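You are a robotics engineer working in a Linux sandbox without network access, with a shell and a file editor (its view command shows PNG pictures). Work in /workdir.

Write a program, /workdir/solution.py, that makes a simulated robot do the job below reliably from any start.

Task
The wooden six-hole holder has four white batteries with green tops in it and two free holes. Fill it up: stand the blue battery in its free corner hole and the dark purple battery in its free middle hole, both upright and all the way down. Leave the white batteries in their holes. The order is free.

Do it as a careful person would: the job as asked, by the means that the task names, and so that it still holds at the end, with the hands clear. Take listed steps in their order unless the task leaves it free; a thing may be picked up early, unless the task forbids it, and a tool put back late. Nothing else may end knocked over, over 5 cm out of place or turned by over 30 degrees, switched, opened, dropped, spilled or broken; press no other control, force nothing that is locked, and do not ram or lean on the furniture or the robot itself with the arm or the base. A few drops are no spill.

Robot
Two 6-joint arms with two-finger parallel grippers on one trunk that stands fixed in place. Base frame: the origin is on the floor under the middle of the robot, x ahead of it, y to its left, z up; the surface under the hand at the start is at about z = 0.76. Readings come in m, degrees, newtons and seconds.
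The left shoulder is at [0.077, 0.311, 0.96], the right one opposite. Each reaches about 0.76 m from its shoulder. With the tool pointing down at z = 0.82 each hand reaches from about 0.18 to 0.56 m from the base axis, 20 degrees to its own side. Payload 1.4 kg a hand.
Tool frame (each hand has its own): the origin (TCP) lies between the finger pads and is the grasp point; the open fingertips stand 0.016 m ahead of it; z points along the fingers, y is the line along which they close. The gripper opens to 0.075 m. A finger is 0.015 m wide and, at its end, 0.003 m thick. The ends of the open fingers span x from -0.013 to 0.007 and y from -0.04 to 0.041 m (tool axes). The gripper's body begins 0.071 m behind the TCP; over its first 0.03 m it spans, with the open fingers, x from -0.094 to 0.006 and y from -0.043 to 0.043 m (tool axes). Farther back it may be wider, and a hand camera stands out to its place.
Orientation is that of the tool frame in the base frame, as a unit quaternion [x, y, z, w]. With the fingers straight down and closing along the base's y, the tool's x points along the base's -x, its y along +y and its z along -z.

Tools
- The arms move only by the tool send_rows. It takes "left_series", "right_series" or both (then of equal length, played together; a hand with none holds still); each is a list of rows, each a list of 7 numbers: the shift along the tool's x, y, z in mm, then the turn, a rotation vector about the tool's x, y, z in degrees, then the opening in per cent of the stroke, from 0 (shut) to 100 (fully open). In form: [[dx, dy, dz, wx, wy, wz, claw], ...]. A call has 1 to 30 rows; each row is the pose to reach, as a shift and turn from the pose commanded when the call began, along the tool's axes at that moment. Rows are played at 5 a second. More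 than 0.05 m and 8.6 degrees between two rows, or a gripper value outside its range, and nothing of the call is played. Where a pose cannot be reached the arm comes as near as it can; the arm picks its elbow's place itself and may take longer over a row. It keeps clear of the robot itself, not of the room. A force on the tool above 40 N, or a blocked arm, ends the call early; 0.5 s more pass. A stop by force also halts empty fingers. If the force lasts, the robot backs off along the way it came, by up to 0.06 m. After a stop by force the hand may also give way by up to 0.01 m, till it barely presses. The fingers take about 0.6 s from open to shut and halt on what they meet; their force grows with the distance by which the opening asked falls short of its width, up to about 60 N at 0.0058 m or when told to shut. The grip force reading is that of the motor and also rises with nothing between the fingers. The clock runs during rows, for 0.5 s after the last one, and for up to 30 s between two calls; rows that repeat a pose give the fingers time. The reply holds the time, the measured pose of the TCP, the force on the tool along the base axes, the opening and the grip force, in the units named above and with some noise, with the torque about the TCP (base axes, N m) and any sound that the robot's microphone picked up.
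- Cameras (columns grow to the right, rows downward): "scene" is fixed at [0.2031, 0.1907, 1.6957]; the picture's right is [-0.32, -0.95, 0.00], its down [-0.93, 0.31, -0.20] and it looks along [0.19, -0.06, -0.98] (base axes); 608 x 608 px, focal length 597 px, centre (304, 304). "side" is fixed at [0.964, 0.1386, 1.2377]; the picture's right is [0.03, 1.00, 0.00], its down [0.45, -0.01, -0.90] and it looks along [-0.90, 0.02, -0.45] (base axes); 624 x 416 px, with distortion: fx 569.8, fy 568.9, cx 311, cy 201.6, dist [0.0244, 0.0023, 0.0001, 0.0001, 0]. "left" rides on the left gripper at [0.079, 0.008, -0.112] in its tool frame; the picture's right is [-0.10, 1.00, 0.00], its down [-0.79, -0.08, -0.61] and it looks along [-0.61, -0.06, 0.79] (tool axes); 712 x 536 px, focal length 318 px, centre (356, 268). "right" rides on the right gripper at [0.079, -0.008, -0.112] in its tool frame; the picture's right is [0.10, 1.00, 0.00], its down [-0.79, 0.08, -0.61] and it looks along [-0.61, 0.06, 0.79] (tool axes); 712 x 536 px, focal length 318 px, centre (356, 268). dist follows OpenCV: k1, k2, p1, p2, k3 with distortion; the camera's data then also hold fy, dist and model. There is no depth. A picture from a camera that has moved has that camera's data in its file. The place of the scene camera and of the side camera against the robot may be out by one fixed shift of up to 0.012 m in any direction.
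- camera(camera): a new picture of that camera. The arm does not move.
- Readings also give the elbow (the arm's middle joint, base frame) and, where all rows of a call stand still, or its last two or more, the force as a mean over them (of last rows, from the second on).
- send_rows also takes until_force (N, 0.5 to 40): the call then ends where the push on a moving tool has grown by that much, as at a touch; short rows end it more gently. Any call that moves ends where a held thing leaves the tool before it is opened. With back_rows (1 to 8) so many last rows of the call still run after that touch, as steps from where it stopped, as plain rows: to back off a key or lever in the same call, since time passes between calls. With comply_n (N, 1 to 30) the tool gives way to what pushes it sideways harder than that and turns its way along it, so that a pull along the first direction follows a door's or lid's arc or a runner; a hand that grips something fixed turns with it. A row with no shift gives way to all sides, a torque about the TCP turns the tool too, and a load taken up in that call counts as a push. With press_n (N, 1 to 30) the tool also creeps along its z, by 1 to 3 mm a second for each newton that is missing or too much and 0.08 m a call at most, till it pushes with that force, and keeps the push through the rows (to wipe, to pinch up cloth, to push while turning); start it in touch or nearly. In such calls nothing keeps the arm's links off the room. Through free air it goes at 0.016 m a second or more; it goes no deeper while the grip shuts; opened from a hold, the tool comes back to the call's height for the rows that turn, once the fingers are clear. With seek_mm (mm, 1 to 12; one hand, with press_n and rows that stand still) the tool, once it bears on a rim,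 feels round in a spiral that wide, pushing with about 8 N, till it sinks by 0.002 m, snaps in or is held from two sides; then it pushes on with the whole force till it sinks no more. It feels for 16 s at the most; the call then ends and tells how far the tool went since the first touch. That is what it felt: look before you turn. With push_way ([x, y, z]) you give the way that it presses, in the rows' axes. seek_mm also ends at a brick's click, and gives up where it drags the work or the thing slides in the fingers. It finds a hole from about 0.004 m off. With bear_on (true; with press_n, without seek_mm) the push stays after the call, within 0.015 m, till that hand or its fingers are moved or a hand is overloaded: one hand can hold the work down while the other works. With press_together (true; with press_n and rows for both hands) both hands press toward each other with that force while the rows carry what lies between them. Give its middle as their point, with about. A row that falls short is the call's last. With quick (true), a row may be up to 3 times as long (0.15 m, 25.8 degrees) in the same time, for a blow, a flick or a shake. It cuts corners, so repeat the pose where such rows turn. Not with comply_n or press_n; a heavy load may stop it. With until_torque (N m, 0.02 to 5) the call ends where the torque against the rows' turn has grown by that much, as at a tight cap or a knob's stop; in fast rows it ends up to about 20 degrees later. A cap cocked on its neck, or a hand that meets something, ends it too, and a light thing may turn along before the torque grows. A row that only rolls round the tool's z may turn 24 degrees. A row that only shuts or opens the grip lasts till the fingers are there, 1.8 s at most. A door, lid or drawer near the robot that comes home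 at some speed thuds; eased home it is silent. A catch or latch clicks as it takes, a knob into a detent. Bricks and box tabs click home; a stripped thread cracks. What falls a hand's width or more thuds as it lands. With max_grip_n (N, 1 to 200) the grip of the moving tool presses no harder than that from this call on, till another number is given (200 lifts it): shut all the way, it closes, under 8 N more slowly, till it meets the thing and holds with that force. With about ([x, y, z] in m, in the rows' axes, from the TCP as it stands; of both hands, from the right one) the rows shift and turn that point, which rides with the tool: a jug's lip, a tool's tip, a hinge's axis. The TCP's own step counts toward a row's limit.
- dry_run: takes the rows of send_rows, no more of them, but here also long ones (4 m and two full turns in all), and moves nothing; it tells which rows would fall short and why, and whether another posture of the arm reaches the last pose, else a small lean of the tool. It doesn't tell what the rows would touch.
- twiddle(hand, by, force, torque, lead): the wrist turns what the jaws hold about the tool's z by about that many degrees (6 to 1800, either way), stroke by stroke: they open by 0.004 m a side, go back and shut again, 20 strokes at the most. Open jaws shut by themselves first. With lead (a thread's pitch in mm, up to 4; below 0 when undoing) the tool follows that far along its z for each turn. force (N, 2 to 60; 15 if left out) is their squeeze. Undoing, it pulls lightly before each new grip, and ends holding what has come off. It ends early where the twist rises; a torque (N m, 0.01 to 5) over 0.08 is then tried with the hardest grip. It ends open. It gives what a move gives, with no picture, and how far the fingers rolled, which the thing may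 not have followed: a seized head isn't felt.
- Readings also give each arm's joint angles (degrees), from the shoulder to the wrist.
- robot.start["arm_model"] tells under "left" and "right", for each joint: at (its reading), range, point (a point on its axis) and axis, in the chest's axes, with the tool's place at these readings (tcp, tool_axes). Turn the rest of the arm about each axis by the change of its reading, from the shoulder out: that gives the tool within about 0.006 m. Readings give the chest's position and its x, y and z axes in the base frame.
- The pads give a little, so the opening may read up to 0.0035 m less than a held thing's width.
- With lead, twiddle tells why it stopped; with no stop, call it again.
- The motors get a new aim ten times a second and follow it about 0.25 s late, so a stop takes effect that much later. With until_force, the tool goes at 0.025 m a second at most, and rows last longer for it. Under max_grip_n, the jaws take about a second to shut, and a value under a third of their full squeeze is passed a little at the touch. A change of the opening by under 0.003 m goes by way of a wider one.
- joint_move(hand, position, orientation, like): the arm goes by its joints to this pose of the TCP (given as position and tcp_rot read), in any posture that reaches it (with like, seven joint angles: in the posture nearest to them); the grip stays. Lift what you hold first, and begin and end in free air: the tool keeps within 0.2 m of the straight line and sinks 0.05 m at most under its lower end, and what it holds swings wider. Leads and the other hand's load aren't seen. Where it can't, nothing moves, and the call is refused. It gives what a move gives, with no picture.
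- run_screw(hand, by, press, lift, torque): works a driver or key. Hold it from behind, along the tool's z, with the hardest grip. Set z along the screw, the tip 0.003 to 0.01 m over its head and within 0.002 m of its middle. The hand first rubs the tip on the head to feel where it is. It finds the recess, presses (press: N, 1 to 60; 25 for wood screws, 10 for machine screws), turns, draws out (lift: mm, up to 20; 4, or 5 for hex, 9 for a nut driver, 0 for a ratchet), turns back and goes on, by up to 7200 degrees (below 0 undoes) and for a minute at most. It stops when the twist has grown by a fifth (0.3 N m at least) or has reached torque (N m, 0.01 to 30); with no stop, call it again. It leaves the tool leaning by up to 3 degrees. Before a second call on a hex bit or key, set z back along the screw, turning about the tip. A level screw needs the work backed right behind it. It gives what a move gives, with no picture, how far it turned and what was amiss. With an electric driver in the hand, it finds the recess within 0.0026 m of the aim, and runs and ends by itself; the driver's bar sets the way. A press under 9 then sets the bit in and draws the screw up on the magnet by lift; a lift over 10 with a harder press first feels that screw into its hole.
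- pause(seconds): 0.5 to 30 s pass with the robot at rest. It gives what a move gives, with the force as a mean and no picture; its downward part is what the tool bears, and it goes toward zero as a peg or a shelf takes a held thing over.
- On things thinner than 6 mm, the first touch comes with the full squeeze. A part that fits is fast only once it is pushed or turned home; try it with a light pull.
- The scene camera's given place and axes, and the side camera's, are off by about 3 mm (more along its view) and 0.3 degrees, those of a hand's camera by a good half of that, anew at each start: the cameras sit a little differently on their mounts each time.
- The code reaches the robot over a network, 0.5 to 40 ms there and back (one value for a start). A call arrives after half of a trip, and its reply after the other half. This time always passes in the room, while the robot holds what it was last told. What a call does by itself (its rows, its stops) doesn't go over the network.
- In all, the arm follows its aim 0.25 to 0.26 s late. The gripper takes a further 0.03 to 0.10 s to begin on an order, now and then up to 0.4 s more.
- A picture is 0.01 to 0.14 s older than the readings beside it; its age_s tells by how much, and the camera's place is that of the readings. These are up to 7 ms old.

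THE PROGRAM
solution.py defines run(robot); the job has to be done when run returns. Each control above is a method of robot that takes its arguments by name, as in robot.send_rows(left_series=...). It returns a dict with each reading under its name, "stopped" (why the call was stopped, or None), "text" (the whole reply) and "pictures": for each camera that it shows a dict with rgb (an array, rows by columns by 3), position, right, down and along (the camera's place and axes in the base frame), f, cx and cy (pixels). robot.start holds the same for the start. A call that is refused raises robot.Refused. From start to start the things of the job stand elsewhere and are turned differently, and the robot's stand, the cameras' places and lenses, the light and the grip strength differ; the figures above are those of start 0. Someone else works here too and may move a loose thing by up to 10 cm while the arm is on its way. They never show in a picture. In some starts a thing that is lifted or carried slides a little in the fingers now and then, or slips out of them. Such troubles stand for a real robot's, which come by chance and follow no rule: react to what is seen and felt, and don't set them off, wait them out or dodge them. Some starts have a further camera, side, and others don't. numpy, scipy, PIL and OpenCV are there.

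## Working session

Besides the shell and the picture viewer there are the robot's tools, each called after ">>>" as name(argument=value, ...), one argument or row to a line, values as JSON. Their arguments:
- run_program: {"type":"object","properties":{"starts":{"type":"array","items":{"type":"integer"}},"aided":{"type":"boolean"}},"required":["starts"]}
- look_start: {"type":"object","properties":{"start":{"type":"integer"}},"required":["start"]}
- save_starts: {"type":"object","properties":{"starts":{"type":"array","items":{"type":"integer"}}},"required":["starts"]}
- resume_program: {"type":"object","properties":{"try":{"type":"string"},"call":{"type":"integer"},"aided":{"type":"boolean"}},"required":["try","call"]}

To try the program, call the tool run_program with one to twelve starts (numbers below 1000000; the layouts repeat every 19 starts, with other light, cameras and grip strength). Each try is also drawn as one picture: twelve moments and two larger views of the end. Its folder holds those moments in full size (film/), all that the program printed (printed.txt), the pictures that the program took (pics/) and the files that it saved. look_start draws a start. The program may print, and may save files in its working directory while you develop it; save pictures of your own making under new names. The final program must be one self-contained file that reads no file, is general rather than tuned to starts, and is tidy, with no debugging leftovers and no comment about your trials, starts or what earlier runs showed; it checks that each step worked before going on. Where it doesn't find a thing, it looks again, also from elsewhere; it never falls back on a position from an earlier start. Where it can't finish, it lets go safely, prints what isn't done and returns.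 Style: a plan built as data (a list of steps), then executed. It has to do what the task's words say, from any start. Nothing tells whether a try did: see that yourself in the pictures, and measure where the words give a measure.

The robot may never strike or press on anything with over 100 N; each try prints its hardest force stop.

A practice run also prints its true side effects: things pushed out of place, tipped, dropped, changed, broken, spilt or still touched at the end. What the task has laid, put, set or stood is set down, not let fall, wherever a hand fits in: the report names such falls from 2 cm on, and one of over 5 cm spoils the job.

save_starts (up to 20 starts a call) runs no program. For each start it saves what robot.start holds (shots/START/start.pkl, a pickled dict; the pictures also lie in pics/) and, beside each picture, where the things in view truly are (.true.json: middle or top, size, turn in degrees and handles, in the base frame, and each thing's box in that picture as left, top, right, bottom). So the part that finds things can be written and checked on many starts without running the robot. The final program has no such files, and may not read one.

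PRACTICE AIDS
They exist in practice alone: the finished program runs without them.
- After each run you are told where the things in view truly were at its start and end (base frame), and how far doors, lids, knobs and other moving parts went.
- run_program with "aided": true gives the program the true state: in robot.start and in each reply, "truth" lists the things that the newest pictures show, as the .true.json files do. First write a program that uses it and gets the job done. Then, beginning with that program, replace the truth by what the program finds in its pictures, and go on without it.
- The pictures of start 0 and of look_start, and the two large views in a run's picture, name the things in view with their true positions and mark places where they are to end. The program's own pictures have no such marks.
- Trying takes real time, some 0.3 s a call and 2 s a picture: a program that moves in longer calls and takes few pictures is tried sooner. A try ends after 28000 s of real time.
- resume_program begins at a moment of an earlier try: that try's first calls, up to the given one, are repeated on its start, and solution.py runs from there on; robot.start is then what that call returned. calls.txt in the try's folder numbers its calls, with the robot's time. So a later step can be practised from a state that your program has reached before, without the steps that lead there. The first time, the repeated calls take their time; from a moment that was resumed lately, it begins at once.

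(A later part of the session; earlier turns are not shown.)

```bash
cd /workdir; ls; cat build.sh; wc -l src/*.py debug.py; cat src/a_base.py src/b_holder.py
```

```text
__pycache__
bak
build.sh
debug.py
dev.py
ds.py
e1.py
e2.py
e3.py
e4.py
e5.py
edit.py
hs.py
kin.py
lib0.py
mont.py
ov.py
pics
rb.py
runs
shots
solution.py
src
start0
summ.py
t1.py
t10.py
t11.py
t12.py
t13.py
t14.py
t15.py
t16.py
t17.py
t18.py
t19.py
t2.py
t20.py
t21.py
t22.py
t23.py
t24.py
t25.py
t26.py
t27.py
t3.py
t4.py
t5.py
t6.py
t7.py
t8.py
t9.py
v
vis0.py
#!/bin/bash
cd /workdir
if [ "$1" = final ]; then cat src/[a-z]_*.py | python -c "import sys; print(sys.stdin.read().rstrip())" > solution.py; else cat src/[a-z]_*.py debug.py $1 > solution.py; fi
python -m py_compile solution.py && wc -l solution.py
  277 src/a_base.py
  154 src/b_holder.py
  268 src/c_battery.py
  331 src/d_arm.py
  270 src/e_cell.py
  319 src/f_job.py
   68 debug.py
 1687 total
"""Stand the blue and the purple battery in the free holes of the wooden holder.

The arms' readings are too rough for these holes, so the holder is the reference:
each hand camera finds its own pose from the holder's edges, and the free hand
watches from the side while the other one works. Lengths are in m, angles in rad.
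"""
import contextlib
import copy
import functools
import itertools
from collections import Counter, namedtuple

import cv2
import numpy as np
from scipy.linalg import block_diag
from scipy.ndimage import maximum_filter1d
from scipy.spatial import cKDTree
from scipy.spatial.transform import Rotation

JOB = {"purple": "middle", "blue": "corner"}

MM = 1e-3
DEG = np.pi / 180
UP = np.array([0.0, 0.0, 1.0])
YAWS = np.arange(0, 360, 15) * DEG
TABLE = 0.76
WORKPLACE = np.array([0.37, 0.0, TABLE])  # the middle of what both hands reach

# An AA battery: a coloured sleeve from its foot on, then a pale band at the plus end.
RADIUS = 7.0 * MM
LENGTH = 48.5 * MM
SLEEVE = {"blue": (2.0 * MM, 40.0 * MM), "purple": (0.0, 39.3 * MM)}
LETTERING = {"blue": 0.1, "purple": 0.01}

# The holder, in a frame on the middle of its top; sizes are half sizes.
HEIGHT = 30 * MM
DEPTH = 27 * MM
BOX = np.array([27.5, 45.0]) * MM
PLATE = np.array([37.5, 55.0]) * MM
HOLE_RADIUS = 7.75 * MM
HOLES = np.array([(x, y, 0) for x in (15, -15) for y in (-30, 0, 30)]) * MM

# A finger in the tool frame, level by level: z, lowest x, highest x, thickness.
FINGER = np.array([(16, -4.5, 6, 3), (0, -18, 7, 6.5), (-20, -37, 7, 13),
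                   (-38, -58, 7, 20), (-52, -94, 7, 23), (-71, -94, 7, 25)]) * MM
STROKE = 75 * MM
FINGERTIP = np.array([5.3, 1.9, 15.2]) * MM

AJAR = 22 * MM  # an opening that frees a battery and fits between its neighbours
HOVER = 50 * MM
GUARD = 16  # N; a push that ends a move near things

Pose = namedtuple("Pose", "p R")
Battery = namedtuple("Battery", "colour foot axis")


class Setback(Exception):
    """A step has not worked; the job is taken up again with a fresh look."""


# ---------------------------------------------------------------- geometry

def unit(v):
    return v / np.maximum(np.linalg.norm(v, axis=-1, keepdims=True), 1e-12)


def norm(v):
    return np.linalg.norm(v, axis=-1)


def turn(vector):
    return cv2.Rodrigues(np.array(vector, float))[0]


def turn_vector(matrix):
    return cv2.Rodrigues(matrix)[0].ravel()


def turn_onto(a, b):
    """The smallest turn that takes the direction a to the direction b."""
    axis = np.cross(a, b)
    return turn(unit(axis) * np.arctan2(norm(axis), a @ b))


def heading(angle):
    return np.array([np.cos(angle), np.sin(angle), 0.0])


def bearing(v):
    return np.arctan2(v[1], v[0])


def level(v):
    return v * np.array([1.0, 1.0, 0.0])


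def under(points):
    """The spots on the table below points."""
    return level(points) + TABLE * UP


def to_world(pose, points):
    return points @ pose.R.T + pose.p


def to_local(pose, points):
    return (points - pose.p) @ pose.R


def raised(pose, height):
    return Pose(pose.p + height * UP, pose.R)


def motion(start, goal):
    """The shift and the turn from one pose to another, as six numbers."""
    return np.r_[goal.p - start.p, turn_vector(goal.R @ start.R.T)]


def displaced(pose, change):
    return Pose(pose.p + change[:3], turn(change[3:]) @ pose.R)


def between(start, goal, pace, swing=5 * DEG):
    """Poses on the straight way to a goal, at most pace and swing apart."""
    change = motion(start, goal)
    count = 1 + int(max(norm(change[:3]) / pace, norm(change[3:]) / swing))
    return [displaced(start, t * change) for t in np.arange(1, count + 1) / count]


def lever(offset):
    """Carries a small shift and turn over to a point at this offset."""
    return np.block([[np.eye(3), np.cross(np.eye(3), offset).T], [np.zeros((3, 3)), np.eye(3)]])


def tool_axes(yaw, lean):
    """Fingers down, the camera's side toward yaw; a positive lean lifts that side."""
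    x = heading(yaw)
    return np.column_stack([x, np.cross(-UP, x), -UP]) @ turn([0, lean, 0])


def along(battery, distance):
    return battery.foot + np.multiply.outer(distance, battery.axis)


def middle(battery):
    return along(battery, LENGTH / 2)


def ends(battery):
    return along(battery, np.array([0, LENGTH]))


def shifted(battery, shift):
    return battery._replace(foot=battery.foot + shift)


def tilt(battery):
    return np.arccos(np.clip(battery.axis[2], -1, 1))


def stands(battery):
    return tilt(battery) < 45 * DEG


def carried(tool, battery, goal):
    """The tool's pose after the smallest motion that takes a battery to a goal."""
    R = turn_onto(battery.axis, goal.axis)
    return Pose(goal.foot + R @ (tool.p - battery.foot), R @ tool.R)


def robust_step(jacobian, offset, weight, reach, prior, pull):
    """One least-squares step that disregards outliers; gives it and its covariance."""
    step = np.zeros(jacobian.shape[1])
    for k in range(1, 7):
        rest = (offset - jacobian @ step) / max(0.6, 1.5 * reach * 0.6 ** k)
        w = weight / (1 + rest ** 2) ** 2
        information = jacobian.T @ (jacobian * w[:, None]) + prior
        step = np.linalg.solve(information, jacobian.T @ (w * offset) + prior @ pull)
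    return step, np.linalg.inv(information)


# ---------------------------------------------------------------- pictures

def ramp(value, zero, one):
    return np.clip((value - zero) / (one - zero), 0, 1)


def sample(image, uv):
    flat = uv.reshape(-1, 1, 2).astype(np.float32)
    values = cv2.remap(image, flat, None, cv2.INTER_LINEAR, borderMode=cv2.BORDER_REPLICATE)
    return values.reshape(uv.shape[:-1] + image.shape[2:])


def profiles(image, uv, normals, steps):
    return sample(image, uv[:, None] + normals[:, None] * steps[:, None])


def peaks(score, steps):
    """Place and height of each row's peak; the height is 0 for a peak at an end."""
    k = np.clip(score.argmax(1), 1, len(steps) - 2)
    a, b, c = (score[np.arange(len(k)), k + d] for d in (-1, 0, 1))
    fraction = np.clip(0.5 * (a - c) / np.minimum(a - 2 * b + c, -1e-9), -0.5, 0.5)
    return steps[k] + (steps[1] - steps[0]) * fraction, b * ((b >= a) & (b >= c))


def patches(image, uv, reach):
    """The square patches of an image around the given pixels."""
    margin = [(reach, reach)] * 2 + [(0, 0)] * (image.ndim - 2)
    padded = np.pad(image, margin)
    return (padded[v:v + 2 * reach + 1, u:u + 2 * reach + 1] for u, v in np.rint(uv).astype(int))


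class View:
    """A picture with its colour maps and the best known pose of its camera."""

    def __init__(self, picture, pose):
        self.pose = pose
        self.locked = False
        self.f = picture["f"]
        self.centre = np.array([picture["cx"], picture["cy"]]) - 0.5
        rgb = np.asarray(picture["rgb"], np.float32)
        self.linear = cv2.GaussianBlur((rgb / 255) ** 2.2, (0, 0), 0.7)
        self.free = np.ones(rgb.shape[:2], np.uint8)

        # The table's wood sets the white balance and the exposure.
        r, g, b = np.moveaxis(np.log(cv2.GaussianBlur(rgb, (0, 0), 0.8) + 2), 2, 0)
        red, blue = r - g, b - g
        table = (red > 0.35) & (blue < -0.7) & (g > 3.2)
        cast = 0.0
        if table.sum() > 2000:
            cast = 0.7 * np.clip(np.median(red[table]) - 0.57, -0.1, 0.1)
            red, blue = red - cast, blue + cast
            g = g - np.log(np.clip(np.exp(np.median(g[table])), 40, 80) / 58)
        self.white = np.exp(2.2 * np.array([0.07 + cast, 0, -0.06 - cast]))
        light = np.exp(g) / 58
        self.warmth = red - blue

        # A sleeve is glossy. Upright it mirrors the table, and then the blue one looks purple too.
        azure = ramp(blue - red, 0.05, 0.3) * ramp(blue, 0.04, 0.17)
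        purple = (ramp(red + blue, 0.06, 0.19) * ramp(blue, -0.5, -0.3) * ramp(red, 0.0, 0.12)
                  * ramp(red, 0.95, 0.75) * ramp(light, 1.5, 1.15))
        azure, purple = azure * ramp(light, 0.18, 0.32), purple * ramp(light, 0.18, 0.32)
        drab = ramp(red - blue, 0.5, 0.35) * ramp(light, 1.3, 1.0)
        self.maps = {
            "azure": cv2.morphologyEx(azure, cv2.MORPH_CLOSE, np.ones((7, 7))),
            "blue": cv2.morphologyEx(cv2.medianBlur(np.float32(np.maximum(azure, purple)), 3),
                                     cv2.MORPH_CLOSE, np.ones((7, 7))),
            "purple": purple,
            "green": ramp(-red, 0.0, 0.15) * ramp(-blue, 0.08, 0.2) * ramp(light, 0.25, 0.4),
            "pale": ramp(red, 0.55, 0.4) * ramp(blue, -0.8, -0.55) * ramp(light, 0.6, 1.0),
            "board": ramp(red, 0.52, 0.45) * ramp(red, 0.0, 0.05) * ramp(blue, -0.08, -0.13),
            "wood": ramp(red, 0.33, 0.42) * ramp(blue, -0.35, -0.5),
            "clutter": cv2.dilate(cv2.erode(cv2.morphologyEx(drab, cv2.MORPH_CLOSE, np.ones((5, 5))),
                                            np.ones((15, 15))), np.ones((45, 45))),
        }

    def project(self, points, pose=None):
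        local = to_local(pose or self.pose, points)
        return local[..., :2] / np.maximum(local[..., 2:], 1e-3) * self.f + self.centre

    def ray(self, uv):
        return unit(self.pose.R @ np.append((np.asarray(uv) - self.centre) / self.f, 1))

    def on_level(self, uv, z):
        ray = self.ray(uv)
        return self.pose.p + ray * (z - self.pose.p[2]) / min(ray[2], -1e-3)

    def pixel_size(self, point):
        return max(to_local(self.pose, point)[2], 0.02) / self.f

    def shows(self, uv):
        """Which pixels lie in the picture and are not covered by a gripper."""
        rows, columns = self.free.shape
        inside = ((uv > 3) & (uv < (columns - 4, rows - 4))).all(-1)
        return inside & (sample(self.free, uv) > 0)


# ---------------------------------------------------------------- the holder

def holder_edges():
    """Points on the holder's edges, and at each the way from the light to the dark side."""
    edges = []

    def side(axis, sign, at, low, high, z, spacing):
        count = int((high - low - 2) / spacing)
        for t in low + 1 + (np.arange(count) + 0.5) * (high - low - 2) / count:
            edges.append((sign * at, t, z, sign, 0, 0) if axis == 0 else (t, sign * at, z, 0, sign, 0))

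    tabs = ([(-42, -33)] + [(y - 3, y + 3) for y in range(-24, 25, 12)] + [(33, 42)],
            [(-24.5, -21)] + [(x - 3, x + 3) for x in (-12, 0, 12)] + [(21, 24.5)])
    for axis, sign in itertools.product((0, 1), (-1, 1)):
        rim = BOX[axis] / MM
        side(axis, sign, PLATE[axis] / MM, -PLATE[1 - axis] / MM, PLATE[1 - axis] / MM, -DEPTH / MM, 4)
        for low, high in tabs[axis]:
            side(axis, sign, rim - 3, low, high, 0, 1.3)
        for k, t in enumerate(np.ravel(tabs[axis])[1:-1]):
            at, way = sign * (rim - 1.5), 1 if k % 2 else -1
            edges.append((at, t, 0, 0, way, 0) if axis == 0 else (t, at, 0, way, 0, 0))
    for hole, angle in itertools.product(HOLES, np.arange(24) * 15 * DEG):
        edges.append((*(hole + HOLE_RADIUS * heading(angle)) / MM, *-heading(angle)))
    edges = np.array(edges, float)
    return edges[:, :3] * MM, edges[:, 3:]


EDGES, DARKWARD = holder_edges()


def behind_batteries(points, eye, batteries):
    """Which points have one of the batteries between them and the eye."""
    hidden = np.zeros(len(points), bool)
    sight = unit(eye - points)
    for battery in batteries:
        offset = along(battery, np.linspace(3 * MM, LENGTH - 3 * MM, 10))[:, None] - points
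        ahead = (offset * sight).sum(-1)
        hidden |= ((norm(offset - ahead[..., None] * sight) < RADIUS + 1.7 * MM) & (ahead > -6 * MM)).any(0)
    return hidden


def behind_box(points, eye, holder):
    """Which points below the holder's top have its box between them and the eye."""
    points, eye = to_local(holder, points), to_local(holder, eye)
    way = points + np.linspace(0, 0.15, 40)[:, None, None] * unit(eye - points)
    inside = (abs(way[..., :2]) < BOX + 2.5 * MM).all(-1) & (way[..., 2] < 0)
    return inside.any(0) & (points[:, 2] < -0.5 * MM)


def seen_edges(view, camera, holder, batteries):
    """The holder's edge points that a camera sees, with their pixels and normals."""
    points, ways = to_world(holder, EDGES), DARKWARD @ holder.R.T
    uv = view.project(points, camera)
    normals = unit(view.project(points + 1e-4 * np.cross(ways, UP), camera) - uv)[:, ::-1] * (1, -1)
    normals *= np.sign(((view.project(points + 1e-4 * ways, camera) - uv) * normals).sum(1))[:, None]
    seen = (view.shows(uv) & ~behind_batteries(points, camera.p, batteries)
            & ~behind_box(points, camera.p, holder))
    return points[seen], uv[seen], normals[seen]


def fit_camera(view, camera, holder, batteries):
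    """Fit a camera's pose to the holder's edges: share that match, pose, covariance."""
    grey = view.linear[..., 1:].mean(2)
    prior = np.diag(np.array([0.01] * 3 + [0.05] * 3 + [0.15]) ** -2.0)
    first = camera
    for reach in (5, 4, 3, 2.5, 2, 2):
        points, uv, normals = seen_edges(view, camera, holder, batteries)
        if len(points) < 55:
            return 0.0, camera, None
        steps = np.arange(-reach, reach + 0.1, 0.5)
        offset, drop = peaks(profiles(grey, uv, normals, steps - 1)
                             - profiles(grey, uv, normals, steps + 1), steps)
        lit = uv + normals * (offset[:, None] - 1.5)
        valid = (drop > 0.22 * sample(grey, lit)) & (sample(view.maps["board"], lit) > 0.5)
        moved = [displaced(camera, d) for d in 1e-5 * np.eye(6)]
        slopes = [((view.project(points, pose) - uv) * normals).sum(1) / 1e-5 for pose in moved]
        jacobian = np.column_stack(slopes + [np.ones(len(uv))])
        pull = np.r_[np.zeros(3), turn_vector(first.R @ camera.R.T), 0]
        step, covariance = robust_step(jacobian, offset, valid / 0.5 ** 2, reach, prior, pull)
        camera = displaced(camera, step[:6])
    matches = (valid & (abs(offset - jacobian @ step) < 0.7)).sum()
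    return matches / max(len(uv), 90), camera, 4 * covariance[:6, :6]


def lock_on(view, guesses, reach):
    """Look for the holder within so many pixels of each guess (its pose, its batteries).

    Gives the best guess and the camera's pose and covariance against it, or None.
    """
    grey = cv2.GaussianBlur(np.log(view.linear[..., 1:].mean(2) + 0.004), (0, 0), 0.9)
    fall = -np.dstack(np.gradient(grey)[::-1])
    fall *= (cv2.dilate(view.maps["board"], np.ones((5, 5))) / (norm(fall) + 0.08))[..., None]
    trials = []
    for (holder, batteries), scale in itertools.product(guesses, (0.92, 0.96, 1.0, 1.04, 1.08)):
        camera = Pose(holder.p + scale * (view.pose.p - holder.p), view.pose.R)
        _, uv, normals = seen_edges(view, camera, holder, batteries)
        if len(uv) < 40:
            continue
        score = sum(patch @ n for patch, n in zip(patches(fall, uv, reach), normals.astype(np.float32)))
        shift = np.array(cv2.minMaxLoc(score)[3]) - reach
        slide = camera.R[:, :2] @ shift * scale * view.pixel_size(holder.p)
        trials.append((score.max(), Pose(camera.p - slide, camera.R), holder, batteries))
    best_share, best = 0.55, None
    for _, camera, holder, batteries in sorted(trials, key=lambda t: -t[0])[:5]:
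        share, camera, covariance = fit_camera(view, camera, holder, batteries)
        if 0.3 < share < 0.75:
            share, camera, covariance = fit_camera(view, camera, holder, batteries)
        if share > best_share and norm(turn_vector(camera.R @ view.pose.R.T)) < 15 * DEG:
            best_share, best = share, (holder, camera, covariance)
        if best_share > 0.75:
            break
    return best


def seated(holder, hole, colour="white"):
    return Battery(colour, to_world(holder, HOLES[hole]) - DEPTH * UP, UP)


def find_holder(view):
    """Search a whole picture for the holder; gives its pose and its white batteries' holes."""
    green = (view.maps["green"] > 0.5).astype(np.uint8)
    _, _, stats, centres = cv2.connectedComponentsWithStats(cv2.dilate(green, np.ones((3, 3))))
    tops = []
    for area, uv in zip(stats[1:, cv2.CC_STAT_AREA], centres[1:]):
        top = view.on_level(uv, TABLE + LENGTH)
        if norm(top - view.pose.p) < 0.6 and 8 * MM < np.sqrt(area) * view.pixel_size(top) < 36 * MM:
            tops.append(top)
    groups = {tuple(k for k, other in enumerate(tops) if norm(other - top) < 0.085) for top in tops}
    for group in sorted(groups, key=len, reverse=True)[:3]:
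        centre = level(np.mean([tops[k] for k in group], 0)) + (TABLE + HEIGHT) * UP
        poses = [Pose(centre, turn(yaw * UP)) for yaw in np.arange(-90, 90, 6) * DEG]
        guesses = [(pose, [seated(pose, k) for k in range(6)]) for pose in poses]
        found = lock_on(view, guesses, min(60, int(0.03 / view.pixel_size(centre))))
        if found is None:
            continue
        holder, camera, _ = found
        for pose in (holder, Pose(centre, turn(np.pi * UP) @ holder.R)):
            rims = np.array([6 * MM * heading(a) for a in np.arange(12) * 30 * DEG])
            rims = to_world(pose, HOLES[:, None] + rims) + (LENGTH - DEPTH - 2 * MM) * UP
            greenness = sample(view.maps["green"], view.project(rims, camera)).mean(1)
            order = np.argsort(-greenness)
            whites = sorted(order[:4])
            if 4 in whites and 1 not in whites and greenness[order[3]] > greenness[order[4]] + 0.1:
                return carried_over(pose, camera, view.pose), whites
    return None


def carried_over(holder, fitted, believed):
    """Where the holder stands if a camera fitted against it is really at the believed pose."""
    spot = to_world(believed, to_local(fitted, holder.p))
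    yaw = bearing(believed.R @ fitted.R.T @ holder.R[:, 0])
    return Pose(level(spot) + (TABLE + HEIGHT) * UP, turn(yaw * UP))
```

```bash
cd /workdir; cat src/c_battery.py src/d_arm.py
```

```text
# ---------------------------------------------------------------- the batteries

# Parts of an outline: sleeve against background, sleeve against band, band against background.
SIDE, SEAM, BAND = range(3)


def outline(battery, eye):
    """A battery's outline as an eye sees it: points, tangents, outward ways and parts."""
    height = (eye - battery.foot) @ battery.axis
    toward = eye - along(battery, height)
    limit = np.arccos(min(RADIUS / max(norm(toward), 1e-6), 0.95))
    front = unit(toward)
    across = np.cross(battery.axis, front)
    low, high = SLEEVE[battery.colour]
    pieces = []

    def line(angle, start, end, count, part):
        out = np.cos(angle) * front + np.sin(angle) * across
        pieces.append((along(battery, np.linspace(start, end, count)) + RADIUS * out, battery.axis, out, part))

    def arc(distance, sign, far, part):
        angles = np.linspace(-0.8, 0.8, 14)[:, None] * limit + np.pi * far
        out = np.cos(angles) * front + np.sin(angles) * across
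        pieces.append((along(battery, distance) + RADIUS * out, np.cross(battery.axis, out),
                       sign * battery.axis, part))

    for angle in (-limit, limit):
        line(angle, low + MM, high - 2.5 * MM, 24, SIDE)
        line(angle, high + 2 * MM, LENGTH - MM, 5, BAND)
    arc(0, -1, height < 0, BAND if low else SIDE)
    if low:
        arc(low, -1, False, SEAM)
    arc(high, 1, False, SEAM)
    arc(LENGTH, 1, height > LENGTH, BAND)
    columns = [np.vstack([np.broadcast_to(piece[k], piece[0].shape) for piece in pieces]) for k in range(3)]
    return (*columns, np.concatenate([np.full(len(piece[0]), piece[3]) for piece in pieces]))


def seen_outline(view, battery, scenery):
    """The points of the outline that a view shows, with their pixels, normals and parts."""
    points, tangents, ways, parts = outline(battery, view.pose.p)
    uv = view.project(points)
    normals = unit(view.project(points + 1e-4 * tangents) - uv)[:, ::-1] * (1, -1)
    normals *= np.sign(((view.project(points + 1e-4 * ways) - uv) * normals).sum(1))[:, None]
    seen = view.shows(uv) & ~scenery.hides(points, view.pose.p)
    return points[seen], uv[seen], normals[seen], parts[seen]


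def seen_surface(view, battery, start, end, scenery):
    """Up to 100 pixels on the part of a stretch of a battery that a view shows."""
    toward = view.pose.p - battery.foot
    front = unit(toward - (toward @ battery.axis) * battery.axis)
    ring = [np.cos(a) * front + np.sin(a) * np.cross(battery.axis, front) for a in np.linspace(-0.9, 0.9, 10)]
    points = along(battery, np.linspace(start + 2 * MM, end - 2 * MM, 10))[:, None] + RADIUS * np.array(ring)
    points = points.reshape(-1, 3)
    uv = view.project(points)
    return uv[view.shows(uv) & ~scenery.hides(points, view.pose.p)]


def likeness(view, battery, scenery):
    """How well a view shows a battery in this pose, from 0 to about 1."""
    _, uv, normals, _ = seen_outline(view, battery, scenery)
    sleeve = seen_surface(view, battery, *SLEEVE[battery.colour], scenery)
    if len(uv) < 12 or len(sleeve) < 12:
        return 0.0
    band = seen_surface(view, battery, SLEEVE[battery.colour][1], LENGTH, scenery)
    paleness = sample(view.maps["pale"], band).mean() if len(band) > 20 else 0.5
    coloured, gap = view.maps[battery.colour], 1.5 + 1.5 * MM / view.pixel_size(battery.foot)
    contrast = sample(coloured, sleeve).mean() - 2 * sample(coloured, uv + gap * normals).mean()
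    return max(contrast, 0.0) * (0.5 + 0.5 * paleness)


def evidence(view, battery, scenery):
    """The likeness, lowered where the sleeve has rather the other battery's hue."""
    sleeve = seen_surface(view, battery, *SLEEVE[battery.colour], scenery)
    if len(sleeve) == 0:
        return 0.0
    warmth = np.percentile(sample(view.warmth, sleeve), 15) - (0.2 if stands(battery) else -0.15)
    blueness = ramp(warmth, 0.12, -0.12)
    return likeness(view, battery, scenery) * (1 - 0.6 * abs(blueness - (battery.colour == "blue")))


def edge_offsets(view, colour, uv, normals, parts, reach):
    """How far along each normal the battery's outline lies, and whether that edge is clear."""
    steps = np.arange(-reach, reach + 0.1, 0.5)

    def mean_at(image, shifts):
        return np.mean([profiles(image, uv, normals, steps + shift) for shift in shifts], 0)

    coloured = view.maps[colour]
    if reach > 5:
        fall = mean_at(coloured, (-3, -2, -1)) - mean_at(coloured, (1, 2, 3, 5))
        offset, height = peaks(fall * (1 - 0.3 * (steps / reach) ** 2), steps)
        return offset, (height > 0.25) & (parts != BAND)

    inward = -np.arange(2.0, 7.0)
    pixels, is_sleeve = profiles(view.linear, uv, normals, inward), profiles(coloured, uv, normals, inward) > 0.5
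    if is_sleeve.sum() < 5:
        return np.zeros(len(uv)), np.zeros(len(uv), bool)
    nearby = profiles(view.linear, uv, normals, np.arange(-3.0, 4.0))
    lightest = nearby[np.arange(len(uv)), nearby[..., 2].argmax(1)]
    inner = np.where((parts == BAND)[:, None], nearby[:, 1:3].mean(1), np.percentile(pixels[is_sleeve], 40, axis=0))
    outer = profiles(view.linear, uv, normals, reach + np.array([0.5, 1.5])).mean(1)
    outer = np.where((parts == SEAM)[:, None], lightest, outer)

    # Weigh the colour channels so that shading, shadows and white lettering count little.
    spread = np.eye(3) * (0.035 * (inner + outer).mean(1) + 0.002)[:, None, None] ** 2
    for change in (0.3 * inner * (parts != SEAM)[:, None], 0.1 * outer * (parts != SEAM)[:, None],
                   np.outer(parts == SIDE, LETTERING[colour] * view.white)):
        spread = spread + change[:, :, None] * change[:, None]
    weights = np.linalg.solve(spread, (inner - outer)[..., None])[..., 0]
    contrast = (weights * (inner - outer)).sum(1) + 1e-9
    fall = ((mean_at(view.linear, (-1,)) - mean_at(view.linear, (1,))) * weights[:, None]).sum(2)
    offset, height = peaks(fall / contrast[:, None], steps)
    is_band = sample(view.maps["pale"], uv + (offset[:, None] - 1.5) * normals) > 0.5
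    return offset, (height > 0.25) & (contrast > 3) & np.where(parts == BAND, is_band, is_sleeve.any(1))


def fit_battery(views, battery, beliefs, scenery, reach=12):
    """Fit a battery's pose to its outline in the views; gives it and the share of edges that match.

    beliefs(battery) gives what else is known of the pose, as errors in standard deviations.
    """
    for pixels in (reach, max(0.6 * reach, 6), 6, 4, 3, 2.5, 2, 2):
        centre = middle(battery)
        basis = block_diag(np.eye(3), np.linalg.svd(battery.axis[None])[2][1:])

        def moved(step, points):
            change = step[:5] @ basis
            return (points - centre) @ turn(change[3:]).T + centre + change[:3]

        def changed(step):
            foot, top = moved(step, along(battery, np.array([0.0, 1.0])))
            return Battery(battery.colour, foot, top - foot)

        # In each view the outline may be a little too wide, shifted, or of the wrong size.
        rows, flaws, offsets, valids = [], [], [], []
        for view in views:
            points, uv, normals, parts = seen_outline(view, battery, scenery)
            if len(uv) == 0:
                continue
            offset, valid = edge_offsets(view, battery.colour, uv, normals, parts, pixels)
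            rows.append(np.column_stack([((view.project(moved(d, points)) - uv) * normals).sum(1) / 1e-5
                                         for d in 1e-5 * np.eye(5)]))
            flaws.append(np.column_stack([np.full(len(uv), 0.3), 0.6 * normals,
                                          0.04 * rows[-1][:, :3] @ (centre - view.pose.p)]))
            offsets.append(offset)
            valids.append(valid)
        if sum(valid.sum() for valid in valids) < 10:
            return battery, 0.0
        jacobian = np.hstack([np.vstack(rows), block_diag(*flaws)])
        offset, valid, doubt = np.concatenate(offsets), np.concatenate(valids), beliefs(battery)
        slopes = np.column_stack([(beliefs(changed(d)) - doubt) / 1e-5 for d in 1e-5 * np.eye(5)])
        information = np.diag(np.array([0.01] * 3 + [0.2] * 2) ** -2.0) + slopes.T @ slopes
        pull = np.r_[np.linalg.solve(information, -slopes.T @ doubt), np.zeros(4 * len(rows))]
        step, _ = robust_step(jacobian, offset, valid / (0.45 * pixels) ** 2, pixels,
                              block_diag(information, np.eye(4 * len(rows))), pull)
        battery = changed(step)
    return battery, (valid & (abs(offset - jacobian @ step) < 1)).mean()


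def resting(guess, slack):
    """The belief that a battery has the height and the tilt of a guess, within slack in height."""
    def beliefs(battery):
        lean = (battery.axis - guess.axis) * ((1, 1, 0) if stands(guess) else (0, 0, 0.6))
        return np.r_[(middle(battery) - middle(guess))[2], 0.1 * lean] / slack
    return beliefs


def near(guess, slack, angle):
    """The belief that a battery is about where a guess has it."""
    return lambda battery: np.r_[(middle(battery) - middle(guess)) / slack, (battery.axis - guess.axis) / angle]


def in_fingers(guess, tool):
    """The belief that a held battery may have slid along the fingers, but not through them."""
    loosely = near(guess, 4 * MM, 6 * DEG)
    return lambda battery: np.r_[(ends(battery) - ends(guess)) @ tool.R[:, 1] / MM, loosely(battery)]


def seek(view, battery, reach, scenery):
    """The battery shifted across a view, by up to reach, to where the sleeve's colour is."""
    size = view.pixel_size(middle(battery))
    _, uv, normals, _ = seen_outline(view, battery, scenery)
    sleeve = seen_surface(view, battery, *SLEEVE[battery.colour], scenery)
    if len(uv) == 0 or len(sleeve) == 0:
        return battery
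    pixels = int(reach / size)
    inside, around = (sum(patches(view.maps[battery.colour], part, pixels)) / len(part)
                      for part in (sleeve, uv + 3 * normals))
    shift = np.array(cv2.minMaxLoc(inside - around)[3]) - pixels
    return shifted(battery, view.pose.R[:, :2] @ shift * size)


def blobs(view, colour):
    """The pixels in the middle of each patch of a colour that could be a battery."""
    mask = (view.maps[colour] > 0.5).astype(np.uint8) * view.free
    mask = cv2.morphologyEx(mask, cv2.MORPH_CLOSE, np.ones((3, 3)))
    mask = cv2.morphologyEx(mask, cv2.MORPH_OPEN, np.ones((4, 4)))
    mask = cv2.morphologyEx(mask, cv2.MORPH_CLOSE, np.ones((7, 7)))
    _, _, stats, centres = cv2.connectedComponentsWithStats(mask)
    found = []
    for area, uv in zip(stats[1:, cv2.CC_STAT_AREA], centres[1:]):
        spot = view.on_level(uv, TABLE + 2 * RADIUS)
        size = np.sqrt(area) * view.pixel_size(spot)
        if norm(spot - view.pose.p) < 0.6 and 6 * MM < size < 45 * MM:
            found.append((abs(size - 22 * MM), uv))
    return [uv for _, uv in sorted(found, key=lambda f: f[0])[:8]]


def sleeve_spots(view, colour):
    return blobs(view, "purple") + (blobs(view, "azure") if colour == "blue" else [])


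def find_on_table(view, colour, scenery):
    """Poses, standing or lying on the table, in which a view may show a battery."""
    found, half = [], np.mean(SLEEVE[colour])
    for uv in sleeve_spots(view, colour):
        guesses = [Battery(colour, view.on_level(uv, TABLE + max(half * axis[2], RADIUS)) - half * axis, axis)
                   for axis in [UP] + [heading(yaw) for yaw in YAWS]]
        lying = sorted(guesses[1:], key=lambda guess: -likeness(view, guess, scenery))
        for guess in guesses[:1] + lying[:2]:
            if likeness(view, guess, scenery) > 0.03:
                beliefs = resting(guess, (0.5 if view.locked else 4) * MM)
                found.append(fit_battery([view], guess, beliefs, scenery))
    return [battery for battery, share in found if share > 0.2]


def find_anywhere(views, colour, scenery):
    """Poses of any kind in which several views together may show a battery."""
    rays = [(view.pose.p, view.ray(uv)) for view in views for uv in sleeve_spots(view, colour)]
    crossings = []
    for (p, a), (q, b) in itertools.combinations(rays, 2):
        if a @ b < np.cos(20 * DEG):
            s, t = np.linalg.lstsq(np.column_stack([a, -b]), q - p, rcond=None)[0]
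            point = (p + s * a + q + t * b) / 2
            if (norm(p + s * a - point) < 5 * MM and 0 < point[2] - TABLE < HEIGHT + LENGTH
                    and all(norm(point - other) > 8 * MM for other in crossings)):
                crossings.append(point)
    axes = [UP] + [np.cos(angle) * UP + np.sin(angle) * heading(yaw)
                   for angle in np.array([30, 60, 90, 120]) * DEG for yaw in YAWS[::2]]
    found = []
    for point in sorted(crossings, key=lambda crossing: norm(crossing - scenery.holder.p))[:5]:
        guesses = [Battery(colour, point - np.mean(SLEEVE[colour]) * axis, axis) for axis in axes]
        guesses.sort(key=lambda guess: -sum(likeness(view, guess, scenery) for view in views))
        found += [fit_battery(views, guess, near(guess, 10 * MM, 30 * DEG), scenery) for guess in guesses[:2]]
    return [battery for battery, share in found if share > 0.2]


class Scenery:
    """The holder and the batteries in it."""

    def __init__(self, holder, whites):
        self.holder = holder
        self.filled = dict.fromkeys(whites, "white")
        free = [k for k in range(len(HOLES)) if k not in whites]
        self.holes = {"corner" if HOLES[k, 1] else "middle": k for k in free}

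    def batteries(self):
        return [seated(self.holder, hole, colour) for hole, colour in self.filled.items()]

    def mouth(self, name):
        return to_world(self.holder, HOLES[self.holes[name]])

    def hides(self, points, eye):
        return behind_batteries(points, eye, self.batteries()) | behind_box(points, eye, self.holder)


# ---------------------------------------------------------------- the arms

BALL = unit(np.array([d for d in itertools.product((-1, 0, 1), repeat=3) if any(d)], float))
CAMERA = (0.086, 0, -0.121) + BALL * (0.018, 0.026, 0.018)
WRIST = (-0.044, 0, -0.165) + BALL * 0.065


def finger_slice(z, opening, sign, spacing=1.0):
    """Points on the inner and the outer face of a finger at one level."""
    low, high, thickness = (np.interp(-z, -FINGER[:, 0], FINGER[:, k]) for k in (1, 2, 3))
    return [(x, sign * (opening / 2 + y), z)
            for x in np.linspace(low, high, 2 + int((high - low) / spacing)) for y in (0, thickness)]


@functools.lru_cache(maxsize=None)
def gripper_points(opening):
    """Points on the fingers, the body, the wrist and the camera, in the tool frame."""
    points = []
    for z, sign in itertools.product(np.array([16, 12, 8, 4, 0, -5, -10, -17, -25, -33, -42, -52, -71]) * MM, (-1, 1)):
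        points += finger_slice(z, opening, sign, 5 * MM - 0.1 * z)
    points += itertools.product(np.linspace(-0.094, 0.006, 5), (-0.045, 0, 0.045), (-0.071, -0.1))
    return np.vstack([points, CAMERA, WRIST])


def cover_gripper(view, tool, opening, margin):
    """Mark the pixels of a view that a gripper covers, with a margin in pixels."""
< truncated lines 295-312 >
...d = view.project(tip) + np.dstack(np.meshgrid(np.arange(-16, 16, 0.25), np.arange(-14, 22, 0.25)))
        red = sample(view.linear[..., 0], grid)
        dark, lit = np.percentile(red, 4), np.percentile(red[:40], 20)
        _, labels = cv2.connectedComponents((red < (dark + lit) / 2).astype(np.uint8))
        finger = grid[(labels == labels[-1, red[-1].argmin()]) & (labels > 0)]
        if lit < 3 * dark or len(finger) == 0:
            return None
        end = finger[finger[:, 1] < finger[:, 1].min() + 5]
        if np.ptp(end[:, 0]) > 11 or end[:, 1].min() < grid[4, 0, 1]:
            return None
        ray = view.ray(end.mean(0))
        rows.append(np.eye(3) - np.outer(ray, ray))
        values.append(rows[-1] @ (tip - mount.p))
    error, rest = np.linalg.lstsq(np.vstack(rows), np.concatenate(values), rcond=None)[:2]
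    return error if norm(error) < 9 * MM and rest[0] < MM ** 2 else None


def given_pose(picture):
    axes = np.column_stack([picture["right"], picture["down"], picture["along"]])
    return Pose(np.array(picture["position"], float), Rotation.from_matrix(axes).as_matrix())


class Chain:
    """The kinematics of one arm."""

    def __init__(self, start, hand):
        model = {key: np.array(value, float) for key, value in start["arm_model"][hand].items()}
        chest = Pose(np.array(start["chest position"]), np.array(start["chest axes"]).T)
        self.used = norm(model["axis"]) > 0.5
        self.zero = model["at"][self.used] * DEG
        self.low, self.high = model["range"][self.used].T * DEG
        self.points = to_world(chest, model["point"][self.used])
        self.axes = unit(model["axis"][self.used] @ chest.R.T)
        self.tool = Pose(to_world(chest, model["tcp"]),
                         Rotation.from_matrix(chest.R @ model["tool_axes"].T).as_matrix())

    def forward(self, angles):
        """The tool's pose, its Jacobian and the joints' places."""
        shift, R = np.zeros(3), np.eye(3)
        points, axes = np.zeros((2, len(angles), 3))
        for k, angle in enumerate(angles - self.zero):
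            points[k], axes[k] = R @ self.points[k] + shift, R @ self.axes[k]
            R = R @ turn(angle * self.axes[k])
            shift = points[k] - R @ self.points[k]
        tool = Pose(R @ self.tool.p + shift, R @ self.tool.R)
        return tool, np.vstack([np.cross(axes, tool.p - points).T, axes.T]), points

    def inverse(self, pose):
        """Joint angles that reach a pose, or None."""
        angles = self.zero.copy()
        outward = [bearing(p - self.points[0]) for p in (pose.p, self.tool.p)]
        angles[0] += (outward[0] - outward[1]) * self.axes[0, 2]
        across = self.forward(angles)[0].R[:, 1]
        angles[-1] += (bearing(pose.R[:, 1]) - bearing(across)) * self.axes[-1, 2]
        angles[-1] = (angles[-1] + np.pi) % (2 * np.pi) - np.pi
        for _ in range(20):
            angles = np.clip(angles, self.low, self.high)
            tool, jacobian, _ = self.forward(angles)
            error = motion(tool, pose)
            if norm(error) < 2e-4:
                return angles
            step = np.linalg.solve(jacobian.T @ jacobian + 1e-5 * np.eye(6), jacobian.T @ error)
            angles = angles + step * min(1, 0.5 / abs(step).max())
        return None

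    def strain(self, angles):
        """A cost that grows near the joints' limits and with a stretched elbow."""
        if angles is None:
            return np.inf
        room = np.minimum(angles - self.low, self.high - angles)
        if room.min() < 2.5 * DEG or room[2] < 18 * DEG:
            return np.inf
        return 2 * (ramp(room, 15 * DEG, 0) ** 2).sum() + 4 * ramp(room[2], 80 * DEG, 0) ** 2 + 0.1 * angles[-1] ** 2


Sighting = namedtuple("Sighting", "angles read basis camera covariance")


class Arm:
    """One arm. Its poses are true ones: the readings, corrected by its sightings of the holder."""

    JOINT_ERRORS = np.array([1.5, 2.2, 3.0, 4.0, 2.2, 1.5]) * DEG
    FRAME_ERRORS = np.array([15 * MM, 15 * MM, 4 * MM, 0, 0, 2 * DEG])
    POSTURE_ERRORS = np.repeat([5 * MM, 0.9 * DEG], 3)
    PLAY = np.repeat([0.8 * MM, 0.2 * DEG], 3)
    TRAIL = np.array([0.18, 0.7, 0.28, 0.18, 0.18, 0.22]) * DEG  # how far friction holds each joint back

    def __init__(self, robot, hand):
        self.robot, self.hand = robot, hand
        self.side = 1 if hand == "left" else -1
        self.chain = Chain(robot.start, hand)
        self.sightings, self.gains = [], None
        self.mount_errors = []
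        self.opening = STROKE
        self.held = None
        self.note(robot.start)
        self.command = self.read
        picture = robot.start["pictures"].get(hand) or robot.camera(camera=hand)["pictures"][hand]
        camera = given_pose(picture)
        self.mount = self.given_mount = Pose(to_local(self.read, camera.p), self.read.R.T @ camera.R)
        self.calibrate(picture)
        self.blank_view = View(picture, self.mount)
        cover_gripper(self.blank_view, Pose(np.zeros(3), np.eye(3)), STROKE, 12)

    def note(self, reply):
        self.read = Pose(np.array(reply[self.hand + "_position"]),
                         Rotation.from_quat(reply[self.hand + "_tcp_rot"]).as_matrix())
        self.angles = np.array(reply[self.hand + "_joint angles"])[self.chain.used] * DEG
        self.width = reply[self.hand + "_width"]
        self.force = np.array(reply[self.hand + "_contact_force"])

    def calibrate(self, picture):
        error = mount_error(picture, self.given_mount, self.width) if self.width > 0.9 * STROKE else None
        if error is not None:
            self.mount_errors.append(error)
            self.mount = Pose(self.given_mount.p + np.median(self.mount_errors, 0), self.given_mount.R)

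    def error_basis(self, angles):
        """How the unknown offsets of the joints and of the holder's frame move the tool."""
        tool, jacobian, _ = self.chain.forward(angles)
        return np.hstack([jacobian * self.JOINT_ERRORS, lever(tool.p - WORKPLACE) * self.FRAME_ERRORS])

    def covariance_with(self, angles, basis, moment):
        """Covariance of the reading error at some posture and moment with that at each sighting."""
        apart = norm(np.array([s.angles for s in self.sightings]) - angles)[:, None, None] / 0.35
        age = abs(np.arange(len(self.sightings)) - moment)[:, None, None]
        return np.hstack(basis @ np.array([s.basis.T for s in self.sightings])
                         + (1 + apart) * np.exp(-apart) * np.diag(self.POSTURE_ERRORS ** 2)
                         + np.exp(-age / 3) * np.diag(self.PLAY ** 2))

    def learn(self, camera, covariance):
        """Take in a measured camera pose; the reading error is a Gaussian process over postures."""
        self.sightings.append(Sighting(self.angles, self.read, self.error_basis(self.angles), camera, covariance))
        del self.sightings[:-80]
        matrix = np.vstack([self.covariance_with(s.angles, s.basis, k) for k, s in enumerate(self.sightings)])
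        errors = []
        for k, sighting in enumerate(self.sightings):
            tool = self.tool_for(sighting.camera)
            errors.append(motion(sighting.read, tool))
            carry = lever(tool.p - sighting.camera.p)
            matrix[6 * k:6 * k + 6, 6 * k:6 * k + 6] += carry @ sighting.covariance @ carry.T
        self.gains = np.linalg.solve(matrix, np.concatenate(errors))

    def error_at(self, angles):
        if not self.sightings:
            return np.zeros(6)
        return self.covariance_with(angles, self.error_basis(angles), len(self.sightings) - 1) @ self.gains

    def doubt(self):
        """How far off this hand may believe things to be, in its present posture."""
        apart = min((norm(s.angles - self.angles) for s in self.sightings), default=None)
        return 0.07 if apart is None else min(0.008 + 0.06 * apart, 0.04)

    @property
    def pose(self):
        return displaced(self.read, self.error_at(self.angles))

    def camera_for(self, tool):
        return Pose(to_world(tool, self.mount.p), tool.R @ self.mount.R)

    def tool_for(self, camera):
        R = camera.R @ self.mount.R.T
        return Pose(camera.p - R @ self.mount.p, R)

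    def aim_for(self, pose):
        """The reading at which the tool truly has a pose, and the joint angles (None if out of reach)."""
        angles = self.angles
        for _ in range(2):
            aim = displaced(pose, -self.error_at(angles))
            angles = self.chain.inverse(aim)
            if angles is None:
                break
        return aim, angles

    def strain(self, pose):
        return self.chain.strain(self.aim_for(pose)[1])

    def bulk(self, pose):
        """Points on the gripper and around the arm's links for a tool pose."""
        angles = self.aim_for(pose)[1]
        joints = self.chain.forward(self.angles if angles is None else angles)[2]
        links = np.linspace(joints[1:4], joints[2:5], 7).reshape(-1, 1, 3)
        links = links + 0.04 * np.vstack([np.eye(3), -np.eye(3)])
        return np.vstack([to_world(pose, gripper_points(0.7 * STROKE)), links.reshape(-1, 3)])

    def battery(self, pose=None):
        """Where the held battery is."""
        pose = pose or self.pose
        return Battery(self.held.colour, to_world(pose, self.held.foot), pose.R @ self.held.axis)

    def hold(self, battery, pose):
        self.held = Battery(battery.colour, to_local(pose, battery.foot), battery.axis @ pose.R)

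    def joint_motion(self, change, angles):
        return np.linalg.lstsq(self.chain.forward(angles)[1], change, rcond=1e-3)[0]

    def trail(self):
        """How far each joint lies behind its command."""
        return self.joint_motion(motion(self.read, self.command), self.angles)

    def play(self, commands, **options):
        """Send these poses as rows."""
        commands = [row for before, after in zip([self.command] + commands, commands)
                    for row in between(before, after, 45 * MM, 8 * DEG)]
        for first in range(0, len(commands), 30):
            batch = commands[first:first + 30]
            rows = [[*map(float, to_local(self.command, pose.p) / MM),
                     *map(float, turn_vector(self.command.R.T @ pose.R) / DEG), float(100 * self.opening / STROKE)]
                    for pose in batch]
            reply = self.robot.send_rows(**{self.hand + "_series": rows}, **options)
            self.note(reply)
            hindrance = reply["stopped"]
            if "out of reach" in reply["text"] and norm(batch[-1].p - self.read.p) > 15 * MM:
                hindrance = "it cannot get there"
            self.command = self.read if hindrance else batch[-1]
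            if self.held is not None and self.width < RADIUS:
                colour, self.held = self.held.colour, None
                raise Setback(f"the {colour} battery is not in the fingers")
            if hindrance:
                raise Setback(f"the {self.hand} arm has stopped ({hindrance})")

    def set_opening(self, opening):
        self.opening = opening
        self.play([self.command] * 2)

    def push(self, poses, pace, **options):
        """Aim straight through poses, by at most pace to a row, leading each joint by what it trails."""
        before, angles, commands = self.read, self.angles, []
        lead = np.clip(self.trail(), -0.7 * self.TRAIL, 0.7 * self.TRAIL)
        for pose in poses:
            aim, reached = self.aim_for(pose)
            if norm(motion(before, aim)) > 2 * MM or (pose is poses[-1] and not commands):
                angles = angles if reached is None else reached
                way = np.clip(self.joint_motion(motion(before, aim), angles) / (0.15 * DEG), -1, 1)
                lead = way * self.TRAIL + (1 - abs(way)) * lead
                offset = self.chain.forward(angles)[1] @ lead
                commands += [displaced(row, offset) for row in between(before, aim, pace)]
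                before = aim
        self.play(commands + commands[-1:] * 2, **options)

    def follow(self, poses, pace=30 * MM, **options):
        """Go through free air; there, what friction cannot explain of a miss is allowed for from now on."""
        self.push(poses, pace, **options)
        trail = np.mean([np.clip(self.trail(), -k * self.TRAIL, k * self.TRAIL) for k in (1, 2)], 0)
        self.command = displaced(self.read, self.chain.forward(self.angles)[1] @ trail)

    def sparing(self, pose, point, limit):
        """The pose pitched about a point so that the sticky shoulder can rest, if a small pitch will do."""
        hinge = self.chain.forward(self.angles)[1][3:, 1]
        pitch = np.r_[np.cross(hinge, pose.p - point), hinge]
        needed, rate = (self.joint_motion(change, self.angles)[1] for change in (motion(self.pose, pose), pitch))
        return displaced(pose, -needed / rate * pitch) if abs(needed) < limit * abs(rate) else pose

    def settle(self, pose, point, tolerance, tries=3):
        """Work off a small miss at a point that the tool has with it in that pose."""
        for _ in range(tries):
            if norm((point - to_world(self.pose, to_local(pose, point))) * (1, 1, 0.5)) < tolerance:
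                break
            self.follow([self.sparing(pose, point, 1.5 * DEG)], 8 * MM)

    def route(self, goal, floor):
        """Poses up, across and down to a goal; floor(points) tells how low they may hang on the way."""
        start, angles = self.pose, self.aim_for(goal)[1]
        if angles is None:
            raise Setback(f"the {self.hand} hand cannot reach its goal")
        points = gripper_points(STROKE)
        if self.held is not None:
            points = np.vstack([gripper_points(round(self.width, 2)), ends(self.held)])
        count = 2 + int(max(norm(goal.p - start.p) / 0.025, norm(angles - self.angles) / (12 * DEG)))
        poses = []
        for t in np.linspace(0, 1, count)[:-1]:
            midway = self.angles + t * (angles - self.angles)
            R = turn(self.error_at(midway)[3:]) @ self.chain.forward(midway)[0].R
            poses.append(Pose(start.p + t * (goal.p - start.p), R if t else start.R))
        poses.append(goal)
        clouds = [to_world(pose, points) for pose in poses]
        lifts = maximum_filter1d([max(0.0, (floor(cloud) - cloud[:, 2]).max()) for cloud in clouds], 5)
        return [raised(pose, lift) for pose, lift in zip(poses, lifts)] + [goal]

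    def looking_at(self, target, azimuth, elevation, distance, twist=0.0):
        """The tool's pose for a clear view of a target; azimuth and twist count as for the left hand."""
        sight = -np.cos(elevation) * heading(self.side * azimuth) - np.sin(elevation) * UP
        R = tool_axes(self.side * (azimuth + twist), 0)
        sideways = np.clip(sight @ R[:, 1] / np.sin(elevation), -0.4, 0.4)
        R = turn_onto(R @ unit(np.array([-0.27, sideways, 1])), sight) @ R
        return Pose(target - distance * sight - R @ self.mount.p, R)
```

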